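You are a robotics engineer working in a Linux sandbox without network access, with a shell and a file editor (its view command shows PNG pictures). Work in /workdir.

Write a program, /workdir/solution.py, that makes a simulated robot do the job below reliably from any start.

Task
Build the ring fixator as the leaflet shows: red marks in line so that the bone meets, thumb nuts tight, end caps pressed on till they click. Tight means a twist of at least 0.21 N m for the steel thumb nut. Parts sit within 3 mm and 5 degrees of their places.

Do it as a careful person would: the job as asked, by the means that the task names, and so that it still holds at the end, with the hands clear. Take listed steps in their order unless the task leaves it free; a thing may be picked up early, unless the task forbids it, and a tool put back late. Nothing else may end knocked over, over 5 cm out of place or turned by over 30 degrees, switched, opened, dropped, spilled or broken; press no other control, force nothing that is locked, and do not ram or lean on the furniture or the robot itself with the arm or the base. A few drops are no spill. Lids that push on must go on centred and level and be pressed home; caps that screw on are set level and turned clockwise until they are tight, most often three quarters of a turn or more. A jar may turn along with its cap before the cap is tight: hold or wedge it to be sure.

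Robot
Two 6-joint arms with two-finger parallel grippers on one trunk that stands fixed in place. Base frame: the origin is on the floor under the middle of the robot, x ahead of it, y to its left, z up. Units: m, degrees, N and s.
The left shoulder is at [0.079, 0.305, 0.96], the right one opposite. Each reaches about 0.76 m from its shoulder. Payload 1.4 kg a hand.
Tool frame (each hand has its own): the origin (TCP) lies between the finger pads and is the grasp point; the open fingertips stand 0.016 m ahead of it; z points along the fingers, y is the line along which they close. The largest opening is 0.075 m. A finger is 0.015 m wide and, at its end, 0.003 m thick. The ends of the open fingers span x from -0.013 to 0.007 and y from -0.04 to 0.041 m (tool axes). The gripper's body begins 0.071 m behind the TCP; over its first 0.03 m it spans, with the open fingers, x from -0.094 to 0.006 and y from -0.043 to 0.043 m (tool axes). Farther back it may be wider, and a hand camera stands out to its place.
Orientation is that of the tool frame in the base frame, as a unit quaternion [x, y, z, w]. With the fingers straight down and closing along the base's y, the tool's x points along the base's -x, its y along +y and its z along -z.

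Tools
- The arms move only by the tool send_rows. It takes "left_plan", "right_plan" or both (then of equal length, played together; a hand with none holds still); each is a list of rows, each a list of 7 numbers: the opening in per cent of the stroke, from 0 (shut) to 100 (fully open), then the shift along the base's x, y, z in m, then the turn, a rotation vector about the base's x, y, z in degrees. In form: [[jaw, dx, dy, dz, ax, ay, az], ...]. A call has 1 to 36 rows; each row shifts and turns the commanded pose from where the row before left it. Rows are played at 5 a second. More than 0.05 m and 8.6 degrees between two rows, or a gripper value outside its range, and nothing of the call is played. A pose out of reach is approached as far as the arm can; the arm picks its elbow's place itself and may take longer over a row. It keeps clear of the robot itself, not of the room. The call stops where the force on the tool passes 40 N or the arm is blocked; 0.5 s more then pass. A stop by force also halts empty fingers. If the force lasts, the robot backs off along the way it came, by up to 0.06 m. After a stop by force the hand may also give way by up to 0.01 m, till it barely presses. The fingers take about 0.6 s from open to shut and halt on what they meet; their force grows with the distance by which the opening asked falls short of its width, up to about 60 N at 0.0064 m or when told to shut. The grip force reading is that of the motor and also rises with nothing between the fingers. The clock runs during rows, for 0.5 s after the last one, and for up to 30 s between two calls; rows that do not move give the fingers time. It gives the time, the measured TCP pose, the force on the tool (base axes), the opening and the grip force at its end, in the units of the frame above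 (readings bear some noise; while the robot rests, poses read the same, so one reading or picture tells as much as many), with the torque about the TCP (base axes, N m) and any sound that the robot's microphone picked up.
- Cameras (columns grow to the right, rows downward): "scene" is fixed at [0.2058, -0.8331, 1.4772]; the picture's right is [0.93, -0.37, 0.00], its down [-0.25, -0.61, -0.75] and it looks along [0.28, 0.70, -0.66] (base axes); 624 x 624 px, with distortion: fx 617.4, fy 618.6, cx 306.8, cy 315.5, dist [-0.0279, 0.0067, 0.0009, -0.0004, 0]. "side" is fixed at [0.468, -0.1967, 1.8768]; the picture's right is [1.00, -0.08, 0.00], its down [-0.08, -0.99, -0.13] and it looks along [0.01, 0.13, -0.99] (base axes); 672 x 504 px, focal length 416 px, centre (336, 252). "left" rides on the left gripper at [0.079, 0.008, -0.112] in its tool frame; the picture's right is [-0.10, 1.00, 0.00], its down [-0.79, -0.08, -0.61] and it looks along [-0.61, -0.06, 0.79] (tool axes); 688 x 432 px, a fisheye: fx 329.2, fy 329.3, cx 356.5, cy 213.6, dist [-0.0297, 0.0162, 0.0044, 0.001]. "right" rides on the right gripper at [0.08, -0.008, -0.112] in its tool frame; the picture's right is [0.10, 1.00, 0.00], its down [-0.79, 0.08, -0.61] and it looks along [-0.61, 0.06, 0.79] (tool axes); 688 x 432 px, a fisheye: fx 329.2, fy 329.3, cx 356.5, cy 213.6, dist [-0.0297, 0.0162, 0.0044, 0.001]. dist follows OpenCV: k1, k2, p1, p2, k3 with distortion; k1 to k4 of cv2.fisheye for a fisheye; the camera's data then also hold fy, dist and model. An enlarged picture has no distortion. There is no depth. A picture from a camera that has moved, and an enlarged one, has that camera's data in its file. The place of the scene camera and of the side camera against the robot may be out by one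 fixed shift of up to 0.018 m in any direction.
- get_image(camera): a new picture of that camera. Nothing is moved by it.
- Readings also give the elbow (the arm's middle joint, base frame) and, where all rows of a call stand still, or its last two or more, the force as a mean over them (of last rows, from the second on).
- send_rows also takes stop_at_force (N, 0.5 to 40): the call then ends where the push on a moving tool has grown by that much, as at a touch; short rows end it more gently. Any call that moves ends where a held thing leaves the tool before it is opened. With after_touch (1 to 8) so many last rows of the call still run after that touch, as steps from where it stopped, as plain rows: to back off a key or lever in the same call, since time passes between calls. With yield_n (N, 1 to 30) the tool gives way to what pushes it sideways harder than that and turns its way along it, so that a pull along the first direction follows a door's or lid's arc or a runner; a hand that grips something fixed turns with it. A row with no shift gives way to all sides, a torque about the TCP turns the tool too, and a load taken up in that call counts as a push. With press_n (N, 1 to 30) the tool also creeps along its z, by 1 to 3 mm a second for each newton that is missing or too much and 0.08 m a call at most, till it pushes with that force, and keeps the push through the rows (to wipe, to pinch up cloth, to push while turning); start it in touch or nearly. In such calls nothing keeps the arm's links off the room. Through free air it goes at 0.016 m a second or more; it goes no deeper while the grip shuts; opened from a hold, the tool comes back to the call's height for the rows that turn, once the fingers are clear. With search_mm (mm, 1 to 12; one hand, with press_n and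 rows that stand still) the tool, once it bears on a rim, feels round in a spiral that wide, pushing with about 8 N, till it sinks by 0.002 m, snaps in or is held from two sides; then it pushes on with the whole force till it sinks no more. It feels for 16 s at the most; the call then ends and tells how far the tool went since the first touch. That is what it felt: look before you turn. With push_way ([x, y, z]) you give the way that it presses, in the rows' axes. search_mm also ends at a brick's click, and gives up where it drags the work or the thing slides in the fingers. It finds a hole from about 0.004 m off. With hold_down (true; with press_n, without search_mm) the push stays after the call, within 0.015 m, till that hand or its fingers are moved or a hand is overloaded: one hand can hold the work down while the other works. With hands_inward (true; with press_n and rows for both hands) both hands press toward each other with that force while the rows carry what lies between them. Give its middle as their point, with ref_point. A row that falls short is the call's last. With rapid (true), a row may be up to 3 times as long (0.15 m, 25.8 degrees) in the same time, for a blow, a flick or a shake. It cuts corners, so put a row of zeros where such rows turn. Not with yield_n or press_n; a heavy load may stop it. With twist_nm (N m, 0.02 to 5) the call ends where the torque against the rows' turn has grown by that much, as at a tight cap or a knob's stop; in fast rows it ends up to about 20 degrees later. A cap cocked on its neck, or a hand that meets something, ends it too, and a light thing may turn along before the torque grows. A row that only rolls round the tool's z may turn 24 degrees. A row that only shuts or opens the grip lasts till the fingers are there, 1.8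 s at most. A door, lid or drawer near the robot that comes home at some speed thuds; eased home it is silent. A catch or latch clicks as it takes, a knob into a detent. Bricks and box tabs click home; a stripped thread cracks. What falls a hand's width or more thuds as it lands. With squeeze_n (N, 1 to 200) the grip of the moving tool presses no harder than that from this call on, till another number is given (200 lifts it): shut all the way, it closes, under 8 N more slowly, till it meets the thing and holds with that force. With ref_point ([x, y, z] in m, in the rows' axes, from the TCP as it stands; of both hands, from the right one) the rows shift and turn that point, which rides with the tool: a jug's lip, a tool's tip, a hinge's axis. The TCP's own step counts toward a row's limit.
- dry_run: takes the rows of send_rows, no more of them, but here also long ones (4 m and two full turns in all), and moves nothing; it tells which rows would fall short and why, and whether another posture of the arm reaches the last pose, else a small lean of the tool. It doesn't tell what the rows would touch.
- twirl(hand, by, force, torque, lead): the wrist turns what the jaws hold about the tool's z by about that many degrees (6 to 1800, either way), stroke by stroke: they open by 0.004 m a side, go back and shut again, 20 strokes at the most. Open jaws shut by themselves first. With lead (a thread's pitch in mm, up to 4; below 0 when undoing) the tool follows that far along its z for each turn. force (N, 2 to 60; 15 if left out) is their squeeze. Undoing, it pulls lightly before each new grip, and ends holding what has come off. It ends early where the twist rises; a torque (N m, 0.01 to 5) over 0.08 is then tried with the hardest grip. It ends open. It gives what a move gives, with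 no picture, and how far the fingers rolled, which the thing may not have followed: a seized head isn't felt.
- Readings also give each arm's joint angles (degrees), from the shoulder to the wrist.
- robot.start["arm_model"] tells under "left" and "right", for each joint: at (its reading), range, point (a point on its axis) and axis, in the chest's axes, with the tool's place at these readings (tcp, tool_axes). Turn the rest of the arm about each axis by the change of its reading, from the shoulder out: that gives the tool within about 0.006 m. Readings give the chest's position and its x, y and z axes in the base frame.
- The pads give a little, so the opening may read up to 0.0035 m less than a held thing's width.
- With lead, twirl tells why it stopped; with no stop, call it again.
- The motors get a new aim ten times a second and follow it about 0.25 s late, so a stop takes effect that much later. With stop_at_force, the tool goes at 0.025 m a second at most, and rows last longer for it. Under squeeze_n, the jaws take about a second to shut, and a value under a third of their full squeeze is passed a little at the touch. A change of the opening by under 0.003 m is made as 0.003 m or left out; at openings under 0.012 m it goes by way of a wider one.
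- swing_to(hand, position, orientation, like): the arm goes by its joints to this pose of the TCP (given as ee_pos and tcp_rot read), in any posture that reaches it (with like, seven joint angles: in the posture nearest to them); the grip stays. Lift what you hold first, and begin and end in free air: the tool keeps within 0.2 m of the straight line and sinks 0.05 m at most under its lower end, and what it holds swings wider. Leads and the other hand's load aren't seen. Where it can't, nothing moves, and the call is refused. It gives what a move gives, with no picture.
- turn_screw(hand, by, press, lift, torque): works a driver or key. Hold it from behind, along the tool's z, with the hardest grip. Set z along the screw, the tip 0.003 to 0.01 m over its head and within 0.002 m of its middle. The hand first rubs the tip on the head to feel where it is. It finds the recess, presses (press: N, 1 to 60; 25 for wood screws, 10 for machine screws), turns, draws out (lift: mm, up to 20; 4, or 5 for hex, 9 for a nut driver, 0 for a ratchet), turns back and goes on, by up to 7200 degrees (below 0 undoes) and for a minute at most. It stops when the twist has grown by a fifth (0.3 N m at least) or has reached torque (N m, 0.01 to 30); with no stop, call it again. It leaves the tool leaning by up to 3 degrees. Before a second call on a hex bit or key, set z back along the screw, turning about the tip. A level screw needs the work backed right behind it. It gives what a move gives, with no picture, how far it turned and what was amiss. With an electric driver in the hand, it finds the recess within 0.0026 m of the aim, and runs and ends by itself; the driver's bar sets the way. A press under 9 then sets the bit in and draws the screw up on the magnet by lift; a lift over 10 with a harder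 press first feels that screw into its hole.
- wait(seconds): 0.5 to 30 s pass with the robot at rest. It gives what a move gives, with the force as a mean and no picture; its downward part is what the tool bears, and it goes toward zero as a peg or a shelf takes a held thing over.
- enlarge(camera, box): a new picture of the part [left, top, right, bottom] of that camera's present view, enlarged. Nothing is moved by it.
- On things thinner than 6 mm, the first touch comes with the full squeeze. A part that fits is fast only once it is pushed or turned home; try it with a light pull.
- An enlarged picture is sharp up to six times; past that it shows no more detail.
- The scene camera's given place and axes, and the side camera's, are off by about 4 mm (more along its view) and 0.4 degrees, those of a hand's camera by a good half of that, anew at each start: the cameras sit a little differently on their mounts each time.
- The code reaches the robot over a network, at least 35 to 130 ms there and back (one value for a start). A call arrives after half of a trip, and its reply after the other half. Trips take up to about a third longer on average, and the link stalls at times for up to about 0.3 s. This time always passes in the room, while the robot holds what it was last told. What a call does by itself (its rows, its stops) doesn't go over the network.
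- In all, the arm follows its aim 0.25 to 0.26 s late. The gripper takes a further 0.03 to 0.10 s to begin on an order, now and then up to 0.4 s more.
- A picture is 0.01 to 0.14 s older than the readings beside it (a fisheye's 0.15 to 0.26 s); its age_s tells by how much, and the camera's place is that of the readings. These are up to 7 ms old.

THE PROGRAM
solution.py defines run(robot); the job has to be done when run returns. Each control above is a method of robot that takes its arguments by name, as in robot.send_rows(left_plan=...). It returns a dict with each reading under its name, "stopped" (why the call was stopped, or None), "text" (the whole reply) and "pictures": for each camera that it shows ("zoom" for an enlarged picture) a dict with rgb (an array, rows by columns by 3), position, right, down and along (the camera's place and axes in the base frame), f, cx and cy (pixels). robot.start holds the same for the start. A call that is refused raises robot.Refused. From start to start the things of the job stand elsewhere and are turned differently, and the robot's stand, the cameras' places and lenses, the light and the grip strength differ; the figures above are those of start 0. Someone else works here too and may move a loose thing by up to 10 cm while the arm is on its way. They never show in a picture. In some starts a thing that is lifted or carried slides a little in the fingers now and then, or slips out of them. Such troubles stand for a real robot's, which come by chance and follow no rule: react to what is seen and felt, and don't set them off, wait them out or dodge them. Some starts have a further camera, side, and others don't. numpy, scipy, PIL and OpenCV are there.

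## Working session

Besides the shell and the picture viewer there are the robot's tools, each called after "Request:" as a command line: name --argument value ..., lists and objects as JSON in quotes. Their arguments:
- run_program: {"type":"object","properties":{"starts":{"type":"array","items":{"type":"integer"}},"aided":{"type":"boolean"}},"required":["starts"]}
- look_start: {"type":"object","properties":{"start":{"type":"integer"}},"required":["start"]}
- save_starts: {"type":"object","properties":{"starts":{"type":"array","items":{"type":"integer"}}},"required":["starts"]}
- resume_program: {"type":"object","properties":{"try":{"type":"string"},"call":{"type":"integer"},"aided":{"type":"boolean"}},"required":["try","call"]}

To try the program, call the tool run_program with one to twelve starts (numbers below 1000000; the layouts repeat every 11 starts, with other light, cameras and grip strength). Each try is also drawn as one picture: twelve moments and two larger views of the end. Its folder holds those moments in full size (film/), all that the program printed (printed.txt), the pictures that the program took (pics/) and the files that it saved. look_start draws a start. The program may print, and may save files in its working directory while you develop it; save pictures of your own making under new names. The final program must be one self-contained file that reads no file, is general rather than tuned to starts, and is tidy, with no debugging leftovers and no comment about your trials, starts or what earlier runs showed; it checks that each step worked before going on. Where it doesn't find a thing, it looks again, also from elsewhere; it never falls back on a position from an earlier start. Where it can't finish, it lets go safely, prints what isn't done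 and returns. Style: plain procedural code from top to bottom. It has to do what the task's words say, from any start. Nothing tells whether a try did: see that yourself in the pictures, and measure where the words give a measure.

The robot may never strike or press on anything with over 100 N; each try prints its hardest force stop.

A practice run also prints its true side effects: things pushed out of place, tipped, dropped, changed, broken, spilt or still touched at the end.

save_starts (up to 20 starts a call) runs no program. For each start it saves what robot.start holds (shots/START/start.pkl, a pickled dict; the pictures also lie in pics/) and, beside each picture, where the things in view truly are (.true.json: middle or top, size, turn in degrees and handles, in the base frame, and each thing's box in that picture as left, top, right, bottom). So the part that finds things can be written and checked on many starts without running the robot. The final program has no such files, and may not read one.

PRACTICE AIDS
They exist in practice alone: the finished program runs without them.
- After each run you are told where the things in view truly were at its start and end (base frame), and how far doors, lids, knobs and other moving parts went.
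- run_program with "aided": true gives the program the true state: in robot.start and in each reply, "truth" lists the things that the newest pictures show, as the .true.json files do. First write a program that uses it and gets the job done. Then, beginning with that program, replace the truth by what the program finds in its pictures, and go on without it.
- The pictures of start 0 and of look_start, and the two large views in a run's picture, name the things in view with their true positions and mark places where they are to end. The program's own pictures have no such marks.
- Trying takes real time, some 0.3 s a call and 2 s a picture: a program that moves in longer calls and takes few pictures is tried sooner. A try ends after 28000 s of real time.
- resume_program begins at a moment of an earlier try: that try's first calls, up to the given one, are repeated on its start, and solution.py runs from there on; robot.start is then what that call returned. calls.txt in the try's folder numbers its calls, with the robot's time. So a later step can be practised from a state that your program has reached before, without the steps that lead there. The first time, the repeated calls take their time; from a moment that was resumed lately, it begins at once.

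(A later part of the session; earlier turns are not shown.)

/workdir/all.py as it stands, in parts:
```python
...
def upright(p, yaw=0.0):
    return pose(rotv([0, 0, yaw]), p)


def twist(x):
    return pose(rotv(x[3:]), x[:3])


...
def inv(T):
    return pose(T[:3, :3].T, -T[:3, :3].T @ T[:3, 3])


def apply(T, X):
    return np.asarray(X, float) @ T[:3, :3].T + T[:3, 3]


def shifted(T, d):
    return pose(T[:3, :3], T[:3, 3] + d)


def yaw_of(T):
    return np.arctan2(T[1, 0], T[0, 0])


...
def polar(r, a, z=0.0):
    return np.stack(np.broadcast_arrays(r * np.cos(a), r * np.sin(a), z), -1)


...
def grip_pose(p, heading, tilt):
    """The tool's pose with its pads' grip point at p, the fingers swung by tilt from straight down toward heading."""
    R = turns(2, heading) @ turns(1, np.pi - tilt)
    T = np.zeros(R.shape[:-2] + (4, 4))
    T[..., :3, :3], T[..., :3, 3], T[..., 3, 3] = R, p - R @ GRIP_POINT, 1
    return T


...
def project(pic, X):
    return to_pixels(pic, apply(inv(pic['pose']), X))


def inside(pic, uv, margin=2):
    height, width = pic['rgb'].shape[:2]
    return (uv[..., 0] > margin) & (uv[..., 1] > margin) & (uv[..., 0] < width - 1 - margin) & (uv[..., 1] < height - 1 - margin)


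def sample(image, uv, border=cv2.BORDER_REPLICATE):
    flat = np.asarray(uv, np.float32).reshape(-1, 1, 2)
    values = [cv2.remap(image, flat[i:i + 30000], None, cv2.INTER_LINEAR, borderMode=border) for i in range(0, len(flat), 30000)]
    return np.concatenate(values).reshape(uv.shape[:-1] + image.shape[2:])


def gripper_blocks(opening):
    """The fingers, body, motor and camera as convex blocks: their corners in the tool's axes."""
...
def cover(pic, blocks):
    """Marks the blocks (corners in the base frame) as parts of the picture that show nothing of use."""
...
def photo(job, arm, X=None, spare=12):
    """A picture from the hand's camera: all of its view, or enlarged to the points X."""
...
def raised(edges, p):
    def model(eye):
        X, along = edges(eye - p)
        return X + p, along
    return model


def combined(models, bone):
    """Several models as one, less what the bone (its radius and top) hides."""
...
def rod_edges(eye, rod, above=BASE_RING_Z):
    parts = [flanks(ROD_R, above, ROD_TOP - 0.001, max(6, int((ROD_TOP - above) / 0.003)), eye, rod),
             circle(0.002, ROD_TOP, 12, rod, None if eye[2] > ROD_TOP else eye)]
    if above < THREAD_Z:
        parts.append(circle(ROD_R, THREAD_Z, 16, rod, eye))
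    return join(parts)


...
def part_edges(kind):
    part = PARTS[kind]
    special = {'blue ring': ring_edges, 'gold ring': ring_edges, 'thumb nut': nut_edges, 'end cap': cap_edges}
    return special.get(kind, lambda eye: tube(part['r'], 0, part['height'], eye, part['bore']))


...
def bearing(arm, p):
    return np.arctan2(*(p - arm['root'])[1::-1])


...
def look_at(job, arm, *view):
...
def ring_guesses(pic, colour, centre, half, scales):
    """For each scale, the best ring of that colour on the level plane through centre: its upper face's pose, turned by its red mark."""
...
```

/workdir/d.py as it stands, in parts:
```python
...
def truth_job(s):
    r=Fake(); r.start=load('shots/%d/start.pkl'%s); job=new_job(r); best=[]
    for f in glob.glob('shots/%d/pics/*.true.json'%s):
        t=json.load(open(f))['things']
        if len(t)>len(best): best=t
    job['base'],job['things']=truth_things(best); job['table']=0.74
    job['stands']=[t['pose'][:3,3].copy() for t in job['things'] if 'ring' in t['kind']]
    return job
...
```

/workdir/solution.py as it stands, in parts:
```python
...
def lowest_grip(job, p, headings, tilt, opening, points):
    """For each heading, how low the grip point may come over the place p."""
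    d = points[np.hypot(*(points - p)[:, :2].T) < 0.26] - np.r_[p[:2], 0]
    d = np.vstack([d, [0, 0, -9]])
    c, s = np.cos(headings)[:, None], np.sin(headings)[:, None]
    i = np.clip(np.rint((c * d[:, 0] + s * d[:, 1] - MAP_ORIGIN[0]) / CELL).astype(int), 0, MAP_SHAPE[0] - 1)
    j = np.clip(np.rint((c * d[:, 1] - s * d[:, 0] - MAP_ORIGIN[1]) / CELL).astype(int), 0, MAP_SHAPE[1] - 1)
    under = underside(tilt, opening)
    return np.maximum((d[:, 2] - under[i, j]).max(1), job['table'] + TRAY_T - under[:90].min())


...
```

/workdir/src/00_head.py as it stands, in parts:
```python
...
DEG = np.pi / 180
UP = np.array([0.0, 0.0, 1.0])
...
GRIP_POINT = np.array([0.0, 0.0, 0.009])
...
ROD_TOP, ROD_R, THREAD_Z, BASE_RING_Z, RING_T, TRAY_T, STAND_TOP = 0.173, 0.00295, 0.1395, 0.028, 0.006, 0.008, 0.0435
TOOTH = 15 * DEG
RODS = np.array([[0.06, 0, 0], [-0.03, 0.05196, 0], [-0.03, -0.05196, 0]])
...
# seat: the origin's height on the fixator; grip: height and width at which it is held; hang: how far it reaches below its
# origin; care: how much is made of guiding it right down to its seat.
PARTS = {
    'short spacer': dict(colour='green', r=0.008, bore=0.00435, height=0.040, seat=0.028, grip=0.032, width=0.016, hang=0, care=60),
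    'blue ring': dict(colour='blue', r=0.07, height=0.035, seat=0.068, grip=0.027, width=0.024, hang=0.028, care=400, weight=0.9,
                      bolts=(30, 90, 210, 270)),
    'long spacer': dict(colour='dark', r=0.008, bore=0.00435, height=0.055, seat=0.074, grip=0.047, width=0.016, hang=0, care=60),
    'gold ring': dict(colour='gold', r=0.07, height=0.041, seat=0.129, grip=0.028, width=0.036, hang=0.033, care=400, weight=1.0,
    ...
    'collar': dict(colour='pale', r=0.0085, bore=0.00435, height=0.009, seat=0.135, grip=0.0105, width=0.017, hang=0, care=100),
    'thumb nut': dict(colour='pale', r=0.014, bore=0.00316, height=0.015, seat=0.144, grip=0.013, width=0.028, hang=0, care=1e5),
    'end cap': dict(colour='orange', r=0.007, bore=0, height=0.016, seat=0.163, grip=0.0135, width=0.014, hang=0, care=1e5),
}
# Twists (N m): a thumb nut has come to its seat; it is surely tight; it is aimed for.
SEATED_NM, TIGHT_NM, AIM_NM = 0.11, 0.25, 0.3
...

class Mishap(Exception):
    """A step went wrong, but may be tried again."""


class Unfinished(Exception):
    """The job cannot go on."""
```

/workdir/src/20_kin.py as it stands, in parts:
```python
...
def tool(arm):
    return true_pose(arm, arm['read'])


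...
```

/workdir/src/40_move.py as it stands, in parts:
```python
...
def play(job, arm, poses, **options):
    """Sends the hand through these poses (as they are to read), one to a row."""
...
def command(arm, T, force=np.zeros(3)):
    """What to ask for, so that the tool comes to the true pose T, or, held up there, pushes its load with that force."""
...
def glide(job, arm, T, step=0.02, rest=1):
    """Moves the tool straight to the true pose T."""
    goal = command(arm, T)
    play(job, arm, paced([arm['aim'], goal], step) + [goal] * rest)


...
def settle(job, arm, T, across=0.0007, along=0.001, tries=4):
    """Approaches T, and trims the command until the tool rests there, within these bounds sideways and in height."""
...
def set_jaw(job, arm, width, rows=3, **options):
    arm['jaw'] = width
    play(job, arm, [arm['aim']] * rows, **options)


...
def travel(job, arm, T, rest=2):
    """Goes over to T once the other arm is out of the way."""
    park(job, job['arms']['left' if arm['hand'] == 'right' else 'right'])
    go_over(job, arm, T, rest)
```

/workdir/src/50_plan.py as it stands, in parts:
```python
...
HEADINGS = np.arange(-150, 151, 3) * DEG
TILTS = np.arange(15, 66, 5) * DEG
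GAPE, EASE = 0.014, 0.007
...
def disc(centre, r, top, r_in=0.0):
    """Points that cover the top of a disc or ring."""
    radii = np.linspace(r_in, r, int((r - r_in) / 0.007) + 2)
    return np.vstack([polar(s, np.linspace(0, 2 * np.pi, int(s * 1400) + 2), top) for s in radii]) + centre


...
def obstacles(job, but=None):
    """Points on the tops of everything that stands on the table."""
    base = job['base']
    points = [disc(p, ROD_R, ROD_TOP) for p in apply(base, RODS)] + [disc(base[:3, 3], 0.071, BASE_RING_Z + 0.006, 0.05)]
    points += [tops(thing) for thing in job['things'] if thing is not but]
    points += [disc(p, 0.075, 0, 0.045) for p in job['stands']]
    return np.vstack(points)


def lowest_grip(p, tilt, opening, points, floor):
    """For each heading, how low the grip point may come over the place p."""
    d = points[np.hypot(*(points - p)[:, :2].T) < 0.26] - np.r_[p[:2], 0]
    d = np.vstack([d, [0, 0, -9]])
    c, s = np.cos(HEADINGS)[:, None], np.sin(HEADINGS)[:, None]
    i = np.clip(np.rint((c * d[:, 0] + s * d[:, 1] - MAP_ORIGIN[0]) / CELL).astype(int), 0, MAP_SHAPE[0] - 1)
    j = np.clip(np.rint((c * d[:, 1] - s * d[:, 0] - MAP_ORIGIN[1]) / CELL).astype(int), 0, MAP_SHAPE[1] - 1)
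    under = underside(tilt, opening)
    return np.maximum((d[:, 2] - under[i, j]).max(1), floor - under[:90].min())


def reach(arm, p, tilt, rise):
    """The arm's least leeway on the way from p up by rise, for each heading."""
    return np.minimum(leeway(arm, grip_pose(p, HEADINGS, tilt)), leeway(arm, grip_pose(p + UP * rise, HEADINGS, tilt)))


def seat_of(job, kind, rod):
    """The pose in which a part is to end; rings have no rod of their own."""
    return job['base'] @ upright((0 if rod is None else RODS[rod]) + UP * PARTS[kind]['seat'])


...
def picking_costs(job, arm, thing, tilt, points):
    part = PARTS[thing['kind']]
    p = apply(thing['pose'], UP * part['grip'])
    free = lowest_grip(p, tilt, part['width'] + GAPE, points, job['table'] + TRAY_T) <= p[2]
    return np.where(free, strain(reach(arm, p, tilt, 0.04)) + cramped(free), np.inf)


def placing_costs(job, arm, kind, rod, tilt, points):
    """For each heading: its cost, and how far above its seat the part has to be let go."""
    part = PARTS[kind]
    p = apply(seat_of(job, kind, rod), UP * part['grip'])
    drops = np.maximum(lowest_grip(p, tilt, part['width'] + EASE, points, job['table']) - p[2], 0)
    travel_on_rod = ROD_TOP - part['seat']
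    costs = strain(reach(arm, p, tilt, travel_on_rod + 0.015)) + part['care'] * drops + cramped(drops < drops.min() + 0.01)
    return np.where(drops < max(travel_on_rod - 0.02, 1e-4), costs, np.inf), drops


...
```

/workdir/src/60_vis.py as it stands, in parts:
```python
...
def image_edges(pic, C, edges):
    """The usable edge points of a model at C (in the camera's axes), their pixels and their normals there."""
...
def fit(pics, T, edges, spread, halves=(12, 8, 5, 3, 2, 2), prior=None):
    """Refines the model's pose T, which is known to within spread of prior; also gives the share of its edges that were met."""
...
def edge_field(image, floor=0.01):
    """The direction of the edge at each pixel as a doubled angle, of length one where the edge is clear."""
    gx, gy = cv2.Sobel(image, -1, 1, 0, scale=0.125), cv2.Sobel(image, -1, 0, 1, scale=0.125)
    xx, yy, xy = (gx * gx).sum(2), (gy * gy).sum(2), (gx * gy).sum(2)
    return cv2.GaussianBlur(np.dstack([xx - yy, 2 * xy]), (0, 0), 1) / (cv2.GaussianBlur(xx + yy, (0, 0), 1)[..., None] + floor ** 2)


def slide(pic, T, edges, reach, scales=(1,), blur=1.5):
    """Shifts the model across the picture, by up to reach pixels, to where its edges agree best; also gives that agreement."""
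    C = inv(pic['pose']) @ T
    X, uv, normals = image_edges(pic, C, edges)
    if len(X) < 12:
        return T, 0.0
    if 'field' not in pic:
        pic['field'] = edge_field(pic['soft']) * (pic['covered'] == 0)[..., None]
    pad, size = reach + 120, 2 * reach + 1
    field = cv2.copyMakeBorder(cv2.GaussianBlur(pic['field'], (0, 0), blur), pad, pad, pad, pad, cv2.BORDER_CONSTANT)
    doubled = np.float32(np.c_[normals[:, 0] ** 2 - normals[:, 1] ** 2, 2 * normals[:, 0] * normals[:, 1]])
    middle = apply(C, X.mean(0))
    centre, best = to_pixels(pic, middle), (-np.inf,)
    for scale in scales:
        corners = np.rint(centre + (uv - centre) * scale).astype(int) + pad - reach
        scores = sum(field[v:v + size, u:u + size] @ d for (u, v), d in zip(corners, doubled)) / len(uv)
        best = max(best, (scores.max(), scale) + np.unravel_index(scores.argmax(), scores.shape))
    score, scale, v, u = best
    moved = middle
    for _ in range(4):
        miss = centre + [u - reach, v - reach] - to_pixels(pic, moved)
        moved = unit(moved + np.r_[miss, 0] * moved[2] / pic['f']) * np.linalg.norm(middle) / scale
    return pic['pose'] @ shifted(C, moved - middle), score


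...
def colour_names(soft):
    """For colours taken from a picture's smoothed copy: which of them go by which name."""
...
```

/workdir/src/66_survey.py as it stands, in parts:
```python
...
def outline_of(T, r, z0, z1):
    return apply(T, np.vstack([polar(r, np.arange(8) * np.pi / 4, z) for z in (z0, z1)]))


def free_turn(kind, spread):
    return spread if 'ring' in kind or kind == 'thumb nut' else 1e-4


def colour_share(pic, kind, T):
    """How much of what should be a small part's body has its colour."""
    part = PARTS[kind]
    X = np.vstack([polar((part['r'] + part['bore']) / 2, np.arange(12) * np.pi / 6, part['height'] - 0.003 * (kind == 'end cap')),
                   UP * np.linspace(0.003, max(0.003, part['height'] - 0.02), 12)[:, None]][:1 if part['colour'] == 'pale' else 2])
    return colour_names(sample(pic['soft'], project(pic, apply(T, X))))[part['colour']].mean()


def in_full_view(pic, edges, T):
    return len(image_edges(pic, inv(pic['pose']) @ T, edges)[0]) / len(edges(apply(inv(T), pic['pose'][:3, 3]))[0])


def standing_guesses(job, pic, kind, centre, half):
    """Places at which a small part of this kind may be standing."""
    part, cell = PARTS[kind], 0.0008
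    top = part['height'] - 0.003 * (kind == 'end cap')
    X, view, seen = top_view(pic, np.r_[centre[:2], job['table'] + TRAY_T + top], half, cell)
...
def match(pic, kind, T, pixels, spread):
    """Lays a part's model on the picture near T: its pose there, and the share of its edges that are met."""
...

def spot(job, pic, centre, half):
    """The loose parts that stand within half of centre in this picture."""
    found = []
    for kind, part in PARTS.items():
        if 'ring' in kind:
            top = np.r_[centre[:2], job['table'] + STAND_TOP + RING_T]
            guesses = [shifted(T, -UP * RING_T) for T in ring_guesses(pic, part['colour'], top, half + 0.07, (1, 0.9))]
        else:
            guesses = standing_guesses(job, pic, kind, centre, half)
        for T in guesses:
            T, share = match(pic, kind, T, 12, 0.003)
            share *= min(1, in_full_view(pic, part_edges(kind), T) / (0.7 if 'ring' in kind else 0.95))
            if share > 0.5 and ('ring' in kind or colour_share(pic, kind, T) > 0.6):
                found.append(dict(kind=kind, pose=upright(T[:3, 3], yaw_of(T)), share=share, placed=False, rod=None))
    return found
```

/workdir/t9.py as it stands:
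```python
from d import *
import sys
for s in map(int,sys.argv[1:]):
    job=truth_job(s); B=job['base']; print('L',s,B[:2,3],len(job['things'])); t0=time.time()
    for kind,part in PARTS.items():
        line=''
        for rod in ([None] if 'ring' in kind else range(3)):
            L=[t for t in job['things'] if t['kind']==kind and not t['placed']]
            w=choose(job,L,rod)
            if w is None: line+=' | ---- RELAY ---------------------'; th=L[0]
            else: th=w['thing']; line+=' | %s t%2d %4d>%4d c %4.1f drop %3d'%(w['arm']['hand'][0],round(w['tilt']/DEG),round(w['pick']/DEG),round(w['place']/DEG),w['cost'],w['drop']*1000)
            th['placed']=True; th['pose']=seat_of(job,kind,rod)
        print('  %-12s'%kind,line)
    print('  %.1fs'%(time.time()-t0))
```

```bash
cd /workdir; python3 - <<'EOF'
def sub(p, old, new, n=1):
    s=open(p).read(); assert s.count(old)>=1,(p,old); open(p,'w').write(s.replace(old,new) if n==0 else s.replace(old,new,n))
sub('src/50_plan.py',"def lowest_grip(p, tilt, opening, points, floor):","def lowest_grip(job, p, tilt, opening, points):")
sub('src/50_plan.py',"floor - under[:90].min())","job['table'] + TRAY_T - under[:90].min())")
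sub('src/50_plan.py',"lowest_grip(p, tilt, part['width'] + GAPE, points, job['table'] + TRAY_T)","lowest_grip(job, p, tilt, part['width'] + GAPE, points)")
sub('src/50_plan.py',"lowest_grip(p, tilt, part['width'] + EASE, points, job['table'])","lowest_grip(job, p, tilt, part['width'] + EASE, points)")
s=open('src/66_survey.py').read()
a=s.index("def spot(")
s=s[:a]+'''def spot(job, pic, centre, half):
    """The loose parts that stand within half of centre in this picture."""
    found, eye = [], pic['pose'][:3, 3]
    for kind, part in PARTS.items():
        if 'ring' in kind:
            top = np.r_[centre[:2], job['table'] + STAND_TOP + RING_T]
            guesses = [shifted(T, -UP * RING_T) for T in ring_guesses(pic, part['colour'], top, half + 0.07, (1,))]
        else:
            guesses = standing_guesses(job, pic, kind, centre, half)
        for guess in guesses:
            T, share = match(pic, kind, guess, 12, 0.002)
            share *= min(1, in_full_view(pic, part_edges(kind), T) / (0.7 if 'ring' in kind else 0.95))
            if share > 0.7 and colour_share(pic, kind, T) > 0.6:
                p = T[:3, 3] if 'ring' in kind else eye + (T[:3, 3] - eye) * (guess[2, 3] - eye[2]) / (T[2, 3] - eye[2])
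                found.append(dict(kind=kind, pose=upright(p, yaw_of(T)), share=share, placed=False, rod=None))
    return found


def apart(A, B):
    return np.hypot(*(A[:2, 3] - B[:2, 3]))


def loose(job, kind):
    return [thing for thing in job['things'] if thing['kind'] == kind and not thing['placed']]


def forget(job, things):
    job['things'] = [thing for thing in job['things'] if not any(thing is other for other in things)]


def remember(job, thing):
    """Adds a loose part to those known, unless a likelier one has its place."""
    r = PARTS[thing['kind']]['r']
    rivals = [t for t in job['things'] if not t['placed'] and apart(t['pose'], thing['pose']) < r + PARTS[t['kind']]['r']]
    if apart(job['base'], thing['pose']) > 0.07 + r and all(t['share'] < thing['share'] for t in rivals):
        forget(job, rivals)
        job['things'].append(thing)
        job['used'].append(thing['pose'])
        if 'ring' in thing['kind']:
            job['stands'] = [T for T in job['stands'] if apart(T, thing['pose']) > 0.12] + [thing['pose']]


def all_known(job):
    return all(sum(thing['kind'] == kind for thing in job['things']) >= (1 if 'ring' in kind else 3) for kind in PARTS)


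def survey(job, near):
    """Looks over the table, the nearest places first and then from other sides, until all parts are accounted for."""
    for aside, steep, places in SURVEY_ROUNDS:
        tiles = [np.array([x, job['base'][1, 3] + side * y, job['table'] + 0.02]) for x, y in places for side in (1, -1)]
        while tiles and not all_known(job):
            near = tiles.pop(int(np.argmin([np.hypot(*(tile - near)[:2]) for tile in tiles])))
            for arm in sorted(job['arms'].values(), key=lambda arm: arm['side'] * (job['base'][1, 3] - near[1])):
                if look_at(job, arm, near, bearing(arm, near) + aside * DEG * arm['side'], steep, 0.34):
                    for thing in spot(job, photo(job, arm, outline_of(upright(near), 0.13, -0.02, 0.02), 0), near, 0.16):
                        remember(job, thing)
                    break
'''
a=s.index("def colour_share"); b=s.index("def in_full_view")
s=s[:a]+'''def colour_share(pic, kind, T):
    """How much of what should be a part's top and side has its colour."""
    part = PARTS[kind]
    if 'ring' in kind:
        X = polar(0.066, np.arange(36) * np.pi / 18, RING_T)
    else:
        toward = np.arctan2(*apply(inv(T), pic['pose'][:3, 3])[1::-1])
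        X = polar((part['r'] + part['bore']) / 2, toward + np.linspace(-1.5, 1.5, 12), part['height'] - 0.003 * (kind == 'end cap'))
        if part['colour'] != 'pale':
            X = np.vstack([X, polar(part['r'], toward, np.linspace(0.003, part['height'] - 0.003, 12))])
    uv = project(pic, apply(T, X))
    shown = inside(pic, uv) & (sample(pic['covered'], uv) == 0)
    return (colour_names(sample(pic['soft'], uv))[part['colour']] & shown).sum() / max(shown.sum(), 6)


'''+s[b:]
open('src/66_survey.py','w').write(s)
sub('src/50_plan.py',"disc(p, 0.075, 0, 0.045) for p in job['stands']","disc(T[:3, 3], 0.075, 0, 0.045) for T in job['stands']")
sub('src/00_head.py',"\n\nclass Mishap",'''# Looks for the parts: heading off the arm's own, steepness, and the places (x, and y to either side of the base).
TILES = ((0.42, 0.2), (0.6, 0.2), (0.42, 0.4), (0.6, 0.4))
FAR_TILES = ((0.3, 0.06), (0.26, 0.3), (0.32, 0.56), (0.52, 0.58), (0.72, 0.1), (0.74, 0.32))
SURVEY_ROUNDS = ((0, 55, TILES), (35, 55, TILES), (0, 60, FAR_TILES), (-30, 68, TILES + FAR_TILES))


class Mishap''')
sub('d.py',"job['stands']=[t['pose'][:3,3].copy()","job['stands']=[t['pose'].copy()")
EOF
cat > src/70_handle.py <<'EOF'


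# ---------------------------------------------------------------- picking up

def blocks_of(kind, T):
    """A part as convex blocks, a little larger than it is."""
    part = PARTS[kind]
    if 'ring' not in kind:
        return [outline_of(T, part['r'] + 0.002, -0.001, part['height'])]
    cuts = [[polar(r, a, z) for r in (0.0485, 0.072) for z in (-0.0005, RING_T + 0.0005)] for a in np.arange(25) * np.pi / 12]
    return [apply(T, a + b) for a, b in zip(cuts, cuts[1:])] + [outline_of(T, part['width'] / 2 + 0.002, -part['hang'], part['height'])]


def picture_of(job, arm, kind, T, margin):
    part = PARTS[kind]
    return photo(job, arm, outline_of(T, part['r'] + margin, -margin, part['height'] + margin))


def locate(job, arm, thing, margin):
    """Measures a standing part's place anew, if it is within margin of where it was last seen."""
    pic = picture_of(job, arm, thing['kind'], thing['pose'], margin)
    T, share = match(pic, thing['kind'], thing['pose'], pic['f'] * margin / np.linalg.norm(thing['pose'][:3, 3] - pic['pose'][:3, 3]), 0.005)
    if share < 0.6 or colour_share(pic, thing['kind'], T) < 0.5:
        raise Mishap('the %s is not where it was' % thing['kind'])
    thing.update(pose=upright(T[:3, 3], yaw_of(T)), share=1.0)


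def check_hold(job, arm):
    """Measures how the part sits in the fingers."""
    kind, held = arm['load']['kind'], arm['held']
    edges = part_edges(kind)
    pic = picture_of(job, arm, kind, tool(arm) @ held, 0.007)
    pic['covered'][:] = 0
    cover(pic, [apply(pic['tool'], b) for b in gripper_blocks(arm['opening'] - 0.003)[:-1]])
    best = None, 0.55
    for pitch in (0, -4, 4, -9, 9):
        T = pic['tool'] @ upright(GRIP_POINT) @ twist([0, 0, 0, 0, pitch * DEG, 0]) @ upright(-GRIP_POINT) @ held
        T, _ = slide(pic, T, edges, int(pic['f'] * 0.05), (0.98, 0.99, 1, 1.01, 1.02))
        T, share = fit([pic], T, edges, [0.002] * 3 + [0.03, 0.03, free_turn(kind, 0.05)], (8, 8, 5, 3, 2, 2))
        best = max(best, (T, share - 0.004 * abs(pitch)), key=lambda found: found[1])
        if share > 0.88:
            break
    if best[0] is None:
        raise Mishap('the %s does not show in the fingers' % kind)
    arm['held'] = inv(pic['tool']) @ best[0]


def grasp(job, arm, thing, heading, tilt, gape=GAPE):
    """Takes hold of a standing part."""
    part, known = PARTS[thing['kind']], thing['pose']

    def grip():
        return grip_pose(apply(thing['pose'], UP * part['grip']), heading, tilt)

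    arm['jaw'] = part['width'] + gape + 0.006
    travel(job, arm, shifted(grip(), UP * 0.04))
    locate(job, arm, thing, 0.015)
    if apart(known, thing['pose']) > 0.009:
        raise Mishap('the %s has been shifted' % thing['kind'])
    arm['jaw'] = part['width'] + gape
    settle(job, arm, grip(), 0.001, 0.001)
    locate(job, arm, thing, 0.005)
    if np.linalg.norm(apply(tool(arm), GRIP_POINT) - apply(grip(), GRIP_POINT)) > 0.0018:
        settle(job, arm, grip(), 0.001, 0.001)
    held = inv(tool(arm)) @ thing['pose']
    held[1, 3] -= apply(held, UP * part['grip'])[1]
    set_jaw(job, arm, 0, 1, squeeze_n=200)
    if abs(arm['opening'] + 0.0017 - part['width']) > 0.005:
        raise Mishap('the fingers did not close on the %s' % thing['kind'])
    arm.update(held=held, load=thing)


def pick_up(job, way):
    arm, thing = way['arm'], way['thing']
    grasp(job, arm, thing, way['pick'], way['tilt'])
    glide(job, arm, shifted(tool(arm), UP * (0.025 + PARTS[thing['kind']]['hang'])), 0.012, rest=0)


def let_go(job, arm, width):
    """Eases the hand's push, opens and goes up."""
    T = tool(arm)
    glide(job, arm, T, rest=0)
    arm.update(held=None, load=None)
    set_jaw(job, arm, width, 4)
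    glide(job, arm, shifted(T, UP * max(0.01, job['table'] + ROD_TOP + 0.025 - T[2, 3])), 0.015, rest=0)


# ---------------------------------------------------------------- putting on the rods

def rods_edges(job):
    """The model of what still shows of the rods."""
    tops = [max([BASE_RING_Z] + [PARTS[t['kind']]['seat'] + (RING_T if t['rod'] is None else PARTS[t['kind']]['height'])
                                for t in job['things'] if t['placed'] and t['rod'] in (None, rod)]) for rod in range(3)]
    return combined([lambda eye, p=p, top=top: rod_edges(eye, p, top) for p, top in zip(RODS, tops) if top < ROD_TOP - 0.005], bone_of(job))


def bone_of(job):
    """Radius and top of the bone as far as it is built."""
    rings = [PARTS[t['kind']] for t in job['things'] if t['placed'] and t['rod'] is None]
    return max([(0.012, BASE_RING_Z + 0.012)] + [(part['width'] / 2, part['seat'] + part['height']) for part in rings])


def frame_edges(job):
    """The model of the fixator's top storey: the last ring, what sits on it, and the rods."""
    placed = [t for t in job['things'] if t['placed']]
    floor = max([BASE_RING_Z - RING_T] + [PARTS[t['kind']]['seat'] for t in placed if t['rod'] is None])
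    models = [raised(ring_edges, UP * floor), rods_edges(job)]
    for t in placed:
        if PARTS[t['kind']]['seat'] > floor and t['kind'] != 'thumb nut':
            models.append(raised(part_edges(t['kind']), RODS[t['rod']] + UP * PARTS[t['kind']]['seat']))
    return combined(models, bone_of(job))


def sight_frame(job, pic):
    """The fixator's pose as this picture has it, or None."""
    frame, spread = frame_edges(job), [0.003] * 3 + [0.002] * 3
    starts = job['base'], slide(pic, job['base'], frame, 30, (0.99, 1, 1.01))[0]
    T, share = max((fit([pic], T, frame, spread, (8, 5, 3, 2)) for T in starts), key=lambda found: found[1])
    T, _ = fit([pic], T, rods_edges(job), [0.0005] * 3 + [0.002] * 3, (3, 2, 2))
    return T if share > 0.5 else None


def line_up(job, way, rod):
    """Brings the held part just over the tip of its rod; gives the part's pose for when it is level with that tip."""
    arm, kind = way['arm'], way['thing']['kind']
    place = UP * ROD_TOP + (0 if rod is None else RODS[rod])
    yaw = 0 if rod is None else yaw_of(way['thing']['pose']) + way['place'] - way['pick'] - yaw_of(job['base'])
    mouth = job['base'] @ upright(place, yaw)
    above = shifted(mouth, UP * 0.014) @ inv(arm['held'])
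    if apart(tool(arm), above) > 0.02:
        travel(job, arm, above)
    else:
        glide(job, arm, above, rest=2)
    check_hold(job, arm)
    for _ in range(3):
        settle(job, arm, shifted(mouth, UP * 0.004) @ inv(arm['held']), 0.0008, 0.002, 3)
        pic = photo(job, arm, apply(job['base'], np.vstack([RODS + UP * z for z in (0.13, ROD_TOP)])), 20)
        cover(pic, blocks_of(kind, pic['tool'] @ arm['held']))
        seen = sight_frame(job, pic)
        mouth = mouth if seen is None else seen @ upright(place, yaw)
        off = inv(mouth) @ tool(arm) @ arm['held']
        if np.hypot(*off[:2, 3]) + (rod is None) * 0.06 * abs(yaw_of(off)) < 0.0009:
            break
    return mouth


def depth_on(arm, mouth):
    """Where the held part is, seen from the rod's tip."""
    return (tool(arm) @ arm['held'])[:3, 3] - mouth[:3, 3]


def push_down(arm, mouth, d, force):
    return command(arm, shifted(mouth, d) @ inv(arm['held']), -UP * force)


def find_hole(job, arm, mouth):
    """Presses the part lightly on the tip, and circles if need be, until it sinks."""
    play(job, arm, [push_down(arm, mouth, UP * z, f) for z, f in ((0.002, 0), (0, 0), (-0.001, 0.6), (-0.001, 1.2), (-0.001, 1.8), (-0.001, 1.8))])
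    for radius in (0.0012, 0.002, 0.0028, 0.0036):
        if depth_on(arm, mouth)[2] < -0.004:
            break
        play(job, arm, [push_down(arm, mouth, polar(radius, a, -0.001), 2.5) for a in np.arange(1, 13) * np.pi / 6])
    return depth_on(arm, mouth)[2] < -0.004


def slide_down(job, arm, mouth, depth):
    """Guides the part down its rod, step by step as it follows, and harder where it sticks."""
    line, stalls = depth_on(arm, mouth) * [1, 1, 0], 0
    while stalls < 3:
        z = depth_on(arm, mouth)[2]
        if z < 0.001 - depth:
            break
        step = min(0.016, depth + z)
        play(job, arm, [push_down(arm, mouth, line + UP * (z - k * step), 0.6 + stalls) for k in (0.25, 0.5, 0.75, 1)])
        stalls = stalls + 1 if z - depth_on(arm, mouth)[2] < 0.25 * step else 0


def put_on(job, way, rod):
    """Threads the held part on its rod, takes it down as far as the hand can go, and lets go."""
    arm, kind = way['arm'], way['thing']['kind']
    part = PARTS[kind]
    for _ in range(4):
        mouth = line_up(job, way, rod)
        if find_hole(job, arm, mouth):
            slide_down(job, arm, mouth, ROD_TOP - part['seat'] - way['drop'] - part.get('rest', 0))
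            if kind == 'end cap':
                way['thing']['clicked'] = press_cap(job, arm, mouth)
            let_go(job, arm, part['width'] + EASE)
            return
    raise Mishap('the %s does not go on' % kind)


def height_on_rod(job, arm, kind, rod):
    """How far over its seat a part of this kind is on the rod, as the hand's camera shows it just now, or None."""
    part, edges = PARTS[kind], part_edges(kind)
    pic = photo(job, arm, outline_of(job['base'], 0.07, max(part['seat'] - 0.045, 0.02), ROD_TOP + 0.006), 10)
    seen = sight_frame(job, pic)
    seat = (job['base'] if seen is None else seen) @ inv(job['base']) @ seat_of(job, kind, rod)
    if rod is not None:
        pic = picture_of(job, arm, kind, seat, 0.012) if part['height'] < 0.02 else pic
    turns_of = [upright([0, 0, 0], k * TOOTH / 4) for k in range(4 if kind == 'thumb nut' else 1)]
    starts = [shifted(seat, UP * z) @ turn for z in np.arange(0, ROD_TOP - part['seat'], 0.001) for turn in turns_of]
    start = max(starts, key=lambda T: agreement(pic, T, edges))
    T, share = fit([pic], start, edges, [0.0004, 0.0004, 0.002, 0.005, 0.005, free_turn(kind, 0.03)], (5, 3, 2, 2))
    return T[2, 3] - seat[2, 3] if share > 0.55 and colour_share(pic, kind, T) > 0.5 else None


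def inspect(job, arm, kind, rod, heading):
    """Looks, from several sides if need be, how far over its seat the part is on the rod; None if it is not there."""
    target, heights = apply(seat_of(job, kind, rod), UP * PARTS[kind]['height'] / 2), []
    for aside, steep in ((0, 32), (35, 40), (-35, 40), (70, 30), (-70, 30)):
        if look_at(job, arm, target, heading + aside * DEG, steep, 0.24):
            z = height_on_rod(job, arm, kind, rod)
            heights += [] if z is None else [z]
            if heights and (heights[-1] < PARTS[kind].get('rest', 0) + 0.002 or len(heights) > 1):
                break
    return min(heights, default=None)


# ---------------------------------------------------------------- end caps and thumb nuts

def press_cap(job, arm, mouth):
    """Presses the held cap down, harder and harder, until it clicks."""
    force, arm['heard'] = 2, ''
    while force < 32 and not any(sound in arm['heard'] for sound in ('snap', 'click')):
        z = depth_on(arm, mouth)[2]
        play(job, arm, [push_down(arm, mouth, UP * z, force + more) for more in (1.5, 3, 3)])
        force += 3
    z = depth_on(arm, mouth)[2]
    play(job, arm, [push_down(arm, mouth, UP * z, f) for f in np.linspace(force, 0, 8)])
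    return any(sound in arm['heard'] for sound in ('snap', 'click'))


def widest_swing(job, nut):
    """The arm, its tilt and the first and last heading for the longest stroke round this nut."""
    p, points, best = apply(nut['pose'], UP * NUT_GRIP), obstacles(job, nut), (0,)
    for arm, tilt in itertools.product(job['arms'].values(), TILTS):
        free = (lowest_grip(job, p, tilt, PARTS['thumb nut']['width'] + GAPE, points) <= p[2]) & (reach(arm, p, tilt, 0.045) > 9 * DEG)
        ends = np.flatnonzero(np.diff(np.r_[0, free & (np.abs(HEADINGS) < 125 * DEG), 0])).reshape(-1, 2)
        for i, j in ends:
            worth = HEADINGS[j - 1] - HEADINGS[i] - 0.5 * abs(tilt - 35 * DEG)
            if worth > best[0]:
                best = worth, arm, tilt, HEADINGS[j - 1] - 2 * DEG, HEADINGS[i] + 2 * DEG
    if best[0] < 20 * DEG:
        raise Unfinished('there is no room to turn the thumb nut')
    return best[1:]


def swing(job, arm, p, tilt, first, last, push=0.0, rest=0):
    """Turns the hand about the upright line through p, from one heading to the other."""
    headings = np.linspace(first, last, int(abs(last - first) / (8 * DEG)) + 2)[1:].tolist() + [last] * rest
    play(job, arm, [command(arm, grip_pose(p, heading, tilt), -UP * push) for heading in headings])


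def tighten(job, nut):
    """Screws the nut down stroke by stroke, and goes on in small steps once it bears, until the twist is high enough."""
    part, seat = PARTS['thumb nut'], seat_of(job, 'thumb nut', nut['rod'])
    arm, tilt, first, last = widest_swing(job, dict(nut, pose=seat))
    arm['jaw'] = part['width'] + GAPE
    travel(job, arm, grip_pose(apply(nut['pose'], UP * (NUT_GRIP + 0.035)), first, tilt))
    peaks = [0]
    for _ in range(int(9 * 2 * np.pi / (first - last)) + 3):
        if len(peaks) % 3 == 1:
            settle(job, arm, grip_pose(apply(nut['pose'], UP * NUT_GRIP), first, tilt), 0.001, 0.001, 2)
            locate(job, arm, nut, 0.006)
        p, heading, twists = apply(nut['pose'], UP * NUT_GRIP), first, []
        swing(job, arm, p, tilt, first, first)
        set_jaw(job, arm, 0, 1, squeeze_n=50)
        if abs(arm['opening'] + 0.0015 - part['width']) > 0.004:
            raise Mishap('the fingers did not close on the thumb nut')
        while heading > last + DEG and (len(twists) < 3 or np.mean(twists[-3:]) < AIM_NM):
            bears = max(twists + peaks[-1:]) > SEATED_NM
            step = 4 * DEG if bears else (first - last) / np.ceil((first - last) / (45 * DEG))
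            swing(job, arm, p, tilt, heading, max(heading - step, last), 1.5, 3 * bears)
            heading = max(heading - step, last)
            twists.append(arm['torque'][2])
        peaks.append(np.convolve([0, 0] + twists, np.ones(3) / 3).max())
        if peaks[-1] >= AIM_NM or min(peaks[-2:]) >= TIGHT_NM:
            let_go(job, arm, part['width'] + GAPE)
            return
        set_jaw(job, arm, part['width'] + GAPE, 3)
        swing(job, arm, p, tilt, heading, first, rest=1)
    raise Mishap('the thumb nut does not get tight')
EOF
python3 - <<'EOF'
def sub(p, old, new, n=1):
    s=open(p).read(); assert s.count(old)>=1,(p,old); open(p,'w').write(s.replace(old,new) if n==0 else s.replace(old,new,n))
sub('/workdir/src/00_head.py',"width=0.028, hang=0, care=1e5)","width=0.028, hang=0, care=1e5,\n                      rest=0.006)")
sub('/workdir/src/00_head.py',"width=0.014, hang=0, care=1e5)","width=0.014, hang=0, care=1e5, rest=0.001)")
sub('/workdir/src/00_head.py',"guiding it right down to its seat.","guiding it right down to its seat; rest: how far short of that it stops when it is only laid on.")
sub('/workdir/src/00_head.py',"# Twists (N m)","NUT_GRIP = 0.009\n# Twists (N m)")
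sub('/workdir/src/60_vis.py','''def slide(pic''','''def field_of(pic):
    if 'field' not in pic:
        pic['field'] = edge_field(pic['soft']) * (pic['covered'] == 0)[..., None]
    return pic['field']


def doubled(normals):
    return np.float32(np.c_[normals[:, 0] ** 2 - normals[:, 1] ** 2, 2 * normals[:, 0] * normals[:, 1]])


def agreement(pic, T, edges):
    """How well the picture's edges lie along those of the model at T."""
    X, uv, normals = image_edges(pic, inv(pic['pose']) @ T, edges)
    return 0.0 if len(X) < 12 else (sample(field_of(pic), uv) * doubled(normals)).sum(1).mean()


def slide(pic''')
sub('/workdir/src/60_vis.py','''    if 'field' not in pic:
        pic['field'] = edge_field(pic['soft']) * (pic['covered'] == 0)[..., None]
    pad,''','''    pad,''')
sub('/workdir/src/60_vis.py',"cv2.GaussianBlur(pic['field'], (0, 0), blur)","cv2.GaussianBlur(field_of(pic), (0, 0), blur)")
sub('/workdir/src/60_vis.py',"    doubled = np.float32(np.c_[normals[:, 0] ** 2 - normals[:, 1] ** 2, 2 * normals[:, 0] * normals[:, 1]])\n","")
sub('/workdir/src/60_vis.py',"zip(corners, doubled))","zip(corners, doubled(normals)))")
EOF
python3 t9.py 0 1 2 3 4 5 6 7 8 9 10 2>&1 | cut -c1-150
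```

```text
L 0 [ 0.533 -0.1  ] 17
  short spacer  | l t55  -45> -51 c  3.8 drop   5 | l t35  -60> -39 c  0.2 drop  37 | l t55  -48> -51 c  0.9 drop   5
  blue ring     | r t40   55>   0 c  1.3 drop   0
  long spacer   | l t60  -42> -36 c  1.6 drop   0 | l t35  -66> -39 c -1.8 drop   0 | l t50  -63> -45 c  0.3 drop   0
  gold ring     | r t35  -66>  21 c -2.4 drop   0
  collar        | r t35  -87>  21 c -1.9 drop   1 | r t35  -84>  15 c -2.3 drop   0 | r t35  -60> -15 c -2.3 drop   0
  thumb nut     | r t35  -93>  21 c -2.1 drop   0 | r t35  -87>  -3 c -2.4 drop   0 | r t35  -60> -21 c -2.4 drop   0
  end cap       | r t35  -99>  21 c -2.0 drop   0 | r t35  -90>  -3 c -2.4 drop   0 | r t35  -57> -21 c -2.4 drop   0
  6.8s
L 1 [0.433 0.2  ] 17
  short spacer  | l t35   33> -21 c -0.2 drop  37 | l t35    6> -60 c  0.0 drop  37 | l t40   33> -72 c  0.4 drop  32
  blue ring     | l t30    4> -51 c -1.2 drop   0
  long spacer   | l t35   36> -45 c -2.4 drop   0 | l t35  -18> -57 c -2.2 drop   0 | l t35   27> -66 c -2.3 drop   0
  gold ring     | l t35  -29>  42 c -2.1 drop   0
  collar        | l t35  -96>  33 c -2.3 drop   1 | l t35  -78> -63 c -1.7 drop   1 | l t50 -132> -63 c  7.8 drop   1
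  thumb nut     | l t35  -69> -57 c -2.3 drop   0 | l t35  -78> -63 c -1.9 drop   0 | l t50 -132> -81 c  7.0 drop   0
  end cap       | l t35  -78> -57 c -2.0 drop   0 | l t40  -60> -66 c -1.1 drop   0 | l t55 -123> -72 c  6.0 drop   0
  3.6s
L 2 [ 0.578 -0.054] 17
  short spacer  | l t60  -33> -51 c  5.0 drop   0 | l t40  -60> -33 c  0.4 drop  32 | l t55  -36> -39 c  0.9 drop   5
  blue ring     | l t45   40> -39 c 18.7 drop  38
  long spacer   | l t60  -42> -36 c  1.9 drop   0 | l t40  -63> -33 c -1.4 drop   0 | l t50  -54> -39 c  0.4 drop   0
  gold ring     | r t35  -61>  27 c -1.8 drop   0
  collar        | r t45  -27>  21 c -0.2 drop   1 | r t35  -75>  36 c -1.9 drop   0 | r t35  -48>  27 c -2.3 drop   1
  thumb nut     | r t45  -39>  24 c -0.3 drop   0 | r t35  -78>  30 c -2.0 drop   0 | r t35  -45>  -6 c -2.4 drop   0
  end cap       | r t45  -51>  24 c -0.3 drop   0 | r t35  -78>  30 c -2.0 drop   0 | r t35  -33>  -6 c -2.4 drop   0
  3.9s
L 3 [0.533 0.   ] 17
  short spacer  | l t55  -33> -57 c  0.9 drop   5 | l t35   69> -36 c -0.2 drop  37 | l t35  -54> -39 c  0.3 drop  37
  blue ring     | l t35   16> -57 c  7.5 drop  15
  long spacer   | l t45   66> -30 c -0.4 drop   0 | l t35  -60> -45 c -2.4 drop   0 | l t35  -57> -39 c -1.8 drop   0
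  gold ring     | r t35  -46>  36 c -2.1 drop   0
  collar        | r t40  -78>  30 c -0.7 drop   1 | r t35  -78>  39 c -2.1 drop   0 | r t35  -72>  27 c -2.3 drop   1
  thumb nut     | r t45  -84>  30 c -0.7 drop   0 | r t35  -84>  39 c -2.1 drop   0 | r t35  -72>  -3 c -2.4 drop   0
  end cap       | r t45  -90>  30 c -0.7 drop   0 | r t35  -87>  39 c -2.1 drop   0 | r t35  -66>  -3 c -2.4 drop   0
  3.9s
L 4 [0.533 0.   ] 17
  short spacer  | l t55  -45> -57 c  0.9 drop   5 | l t35   75> -36 c -0.2 drop  37 | l t35  -63> -39 c  0.3 drop  37
  blue ring     | l t35   19> -66 c 12.3 drop  18
  long spacer   | l t45  -69> -30 c -0.4 drop   0 | l t35  -75> -45 c -2.4 drop   0 | l t35  -72> -39 c -1.5 drop   0
  gold ring     | r t40  -16>  60 c -1.4 drop   0
  collar        | r t40  -78>  30 c -0.7 drop   1 | r t35  -78>  39 c -2.1 drop   0 | r t35  -78>  27 c -2.3 drop   1
  thumb nut     | r t45  -84>  30 c -0.7 drop   0 | r t35  -84>  39 c -2.1 drop   0 | r t35  -84>  -3 c -2.4 drop   0
  end cap       | r t45  -90>  30 c -0.7 drop   0 | r t35  -93>  39 c -2.1 drop   0 | r t35  -87>  -3 c -2.4 drop   0
  3.7s
L 5 [ 0.55  -0.004] 17
  short spacer  | l t55  -30>  -3 c  1.1 drop   5 | l t35  -45> -36 c -0.2 drop  37 | l t40  -36> -39 c  0.6 drop  32
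  blue ring     | l t40   56>   3 c  1.2 drop   0
  long spacer   | l t50  -45> -30 c  0.2 drop   0 | l t35  -54> -33 c -2.4 drop   0 | l t40  -51> -39 c -1.2 drop   0
  gold ring     | r t35  -42>  30 c -1.8 drop   0
  collar        | r t45  -63>  24 c -0.3 drop   1 | r t35  -78>  27 c -1.8 drop   0 | r t35  -72>  27 c -2.3 drop   1
  thumb nut     | r t45  -66>  27 c -0.4 drop   0 | r t35  -84>  36 c -1.9 drop   0 | r t35  -75>   0 c -2.4 drop   0
  end cap       | r t45  -87>  27 c -0.4 drop   0 | r t35  -90>  36 c -1.9 drop   0 | r t35  -81>   0 c -2.4 drop   0
  4.0s
L 6 [0.483 0.25 ] 17
  short spacer  | l t35   -6> -21 c -0.2 drop  37 | l t35   36>  45 c  0.2 drop  37 | l t55   12> -60 c  0.9 drop   5
  blue ring     | l t30   33> -48 c -1.5 drop   0
  long spacer   | l t35  -21> -30 c -2.4 drop   0 | l t35   21>  42 c -2.3 drop   0 | l t40   27> -57 c -1.1 drop   0
  gold ring     | l t35  -86>   0 c -2.2 drop   0
  collar        | l t35  -99>  33 c -2.3 drop   1 | l t35  -63>  48 c -2.3 drop   1 | l t40  -45> -39 c -1.0 drop   0
  thumb nut     | l t35  -81> -45 c -2.4 drop   0 | l t35  -51> -48 c -2.2 drop   0 | l t45  -51> -72 c -0.5 drop   0
  end cap       | l t35  -78> -42 c -2.2 drop   0 | l t35  -57> -48 c -1.8 drop   0 | r t50   51>  51 c  0.1 drop   0
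  4.3s
L 7 [ 0.483 -0.05 ] 17
  short spacer  | l t45  -54> -48 c  0.8 drop  25 | l t35  -57> -66 c -0.2 drop  37 | l t35  -48> -45 c  0.2 drop  37
  blue ring     | l t30   36> -48 c -1.0 drop   0
  long spacer   | l t45  -63> -36 c -0.6 drop   0 | l t35  -63> -57 c -2.4 drop   0 | l t35  -54> -45 c -1.8 drop   0
  gold ring     | r t35  -61>  27 c -2.4 drop   0
  collar        | r t35  -84>  33 c -2.3 drop   1 | r t35  -75>  48 c -2.3 drop   1 | r t35  -54>  48 c -2.3 drop   1
  thumb nut     | r t35  -90>  15 c -2.4 drop   0 | r t35  -78>  48 c -2.4 drop   0 | r t35  -45>  48 c -2.4 drop   0
  end cap       | r t35  -90>  15 c -2.4 drop   0 | r t35  -72>  48 c -2.4 drop   0 | r t35  -18>  48 c -2.4 drop   0
  4.1s
L 8 [0.533 0.1  ] 17
  short spacer  | l t35  -39> -21 c  0.4 drop  37 | l t35  -27> -36 c -0.2 drop  37 | l t35   21> -36 c -0.0 drop  37
  blue ring     | l t30    7> -48 c -1.4 drop   0
  long spacer   | l t35  -45> -21 c -1.7 drop   0 | l t35  -39> -45 c -2.4 drop   0 | l t35   -6> -45 c -2.4 drop   0
  gold ring     | r t45  -27>  48 c -0.3 drop   0
  collar        | l t50  -54> -63 c  0.4 drop   1 | r t45  -63>  39 c -0.1 drop   0 | r t35  -63>  39 c -2.1 drop   1
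  thumb nut     | r t50  -54>  36 c 28.2 drop   0 | r t45  -69>  45 c -0.2 drop   0 | r t35  -72>  39 c -2.2 drop   0
  end cap       | r t55  -54>  36 c  1.0 drop   0 | r t45  -69>  45 c -0.2 drop   0 | r t35  -78>  39 c -2.2 drop   0
  4.1s
L 9 [0.533 0.   ] 17
  short spacer  | l t55  -33> -57 c  0.9 drop   5 | l t35  -51> -36 c -0.2 drop  37 | l t35  -45> -39 c  0.3 drop  37
  blue ring     | l t35   55>   0 c  0.9 drop   0
  long spacer   | l t45  -57> -30 c -0.4 drop   0 | l t35  -60> -45 c -2.4 drop   0 | l t35  -51> -39 c -1.8 drop   0
  gold ring     | r t35  -42>  33 c -2.1 drop   0
  collar        | r t40  -78>  30 c -0.7 drop   1 | r t35  -75>  39 c -2.1 drop   0 | r t35  -54>  27 c -2.3 drop   1
  thumb nut     | r t45  -57>  30 c -0.7 drop   0 | r t35  -78>  39 c -2.1 drop   0 | r t35  -51>  -3 c -2.4 drop   0
  end cap       | r t45  -69>  30 c -0.7 drop   0 | r t35  -78>  39 c -2.1 drop   0 | r t35  -39>  -3 c -2.4 drop   0
  3.7s
L 10 [0.533 0.2  ] 17
  short spacer  | l t35   63> -12 c -0.1 drop  37 | l t35   33> -36 c -0.2 drop  37 | l t35   15> -36 c -0.2 drop  37
  blue ring     | l t30  -28> -48 c -1.1 drop   0
  long spacer   | l t35   60> -12 c -2.2 drop   0 | l t35   30> -36 c -2.4 drop   0 | l t35  -12> -45 c -2.4 drop   0
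  gold ring     | l t35  -55>  24 c -2.4 drop   0
  collar        | l t35  -48> -27 c -2.1 drop   1 | l t40  -45>  15 c -1.2 drop   0 | r t45  -24>  45 c -0.2 drop   1
  thumb nut     | l t40  -51> -48 c -1.0 drop   0 | l t50  -48> -63 c  0.3 drop   0 | r t45  -36>  45 c -0.3 drop   0
  end cap       | l t55  -54> -60 c  0.9 drop   0 | ---- RELAY --------------------- | r t45  -60>  45 c -0.3 drop   0
  3.9s
```

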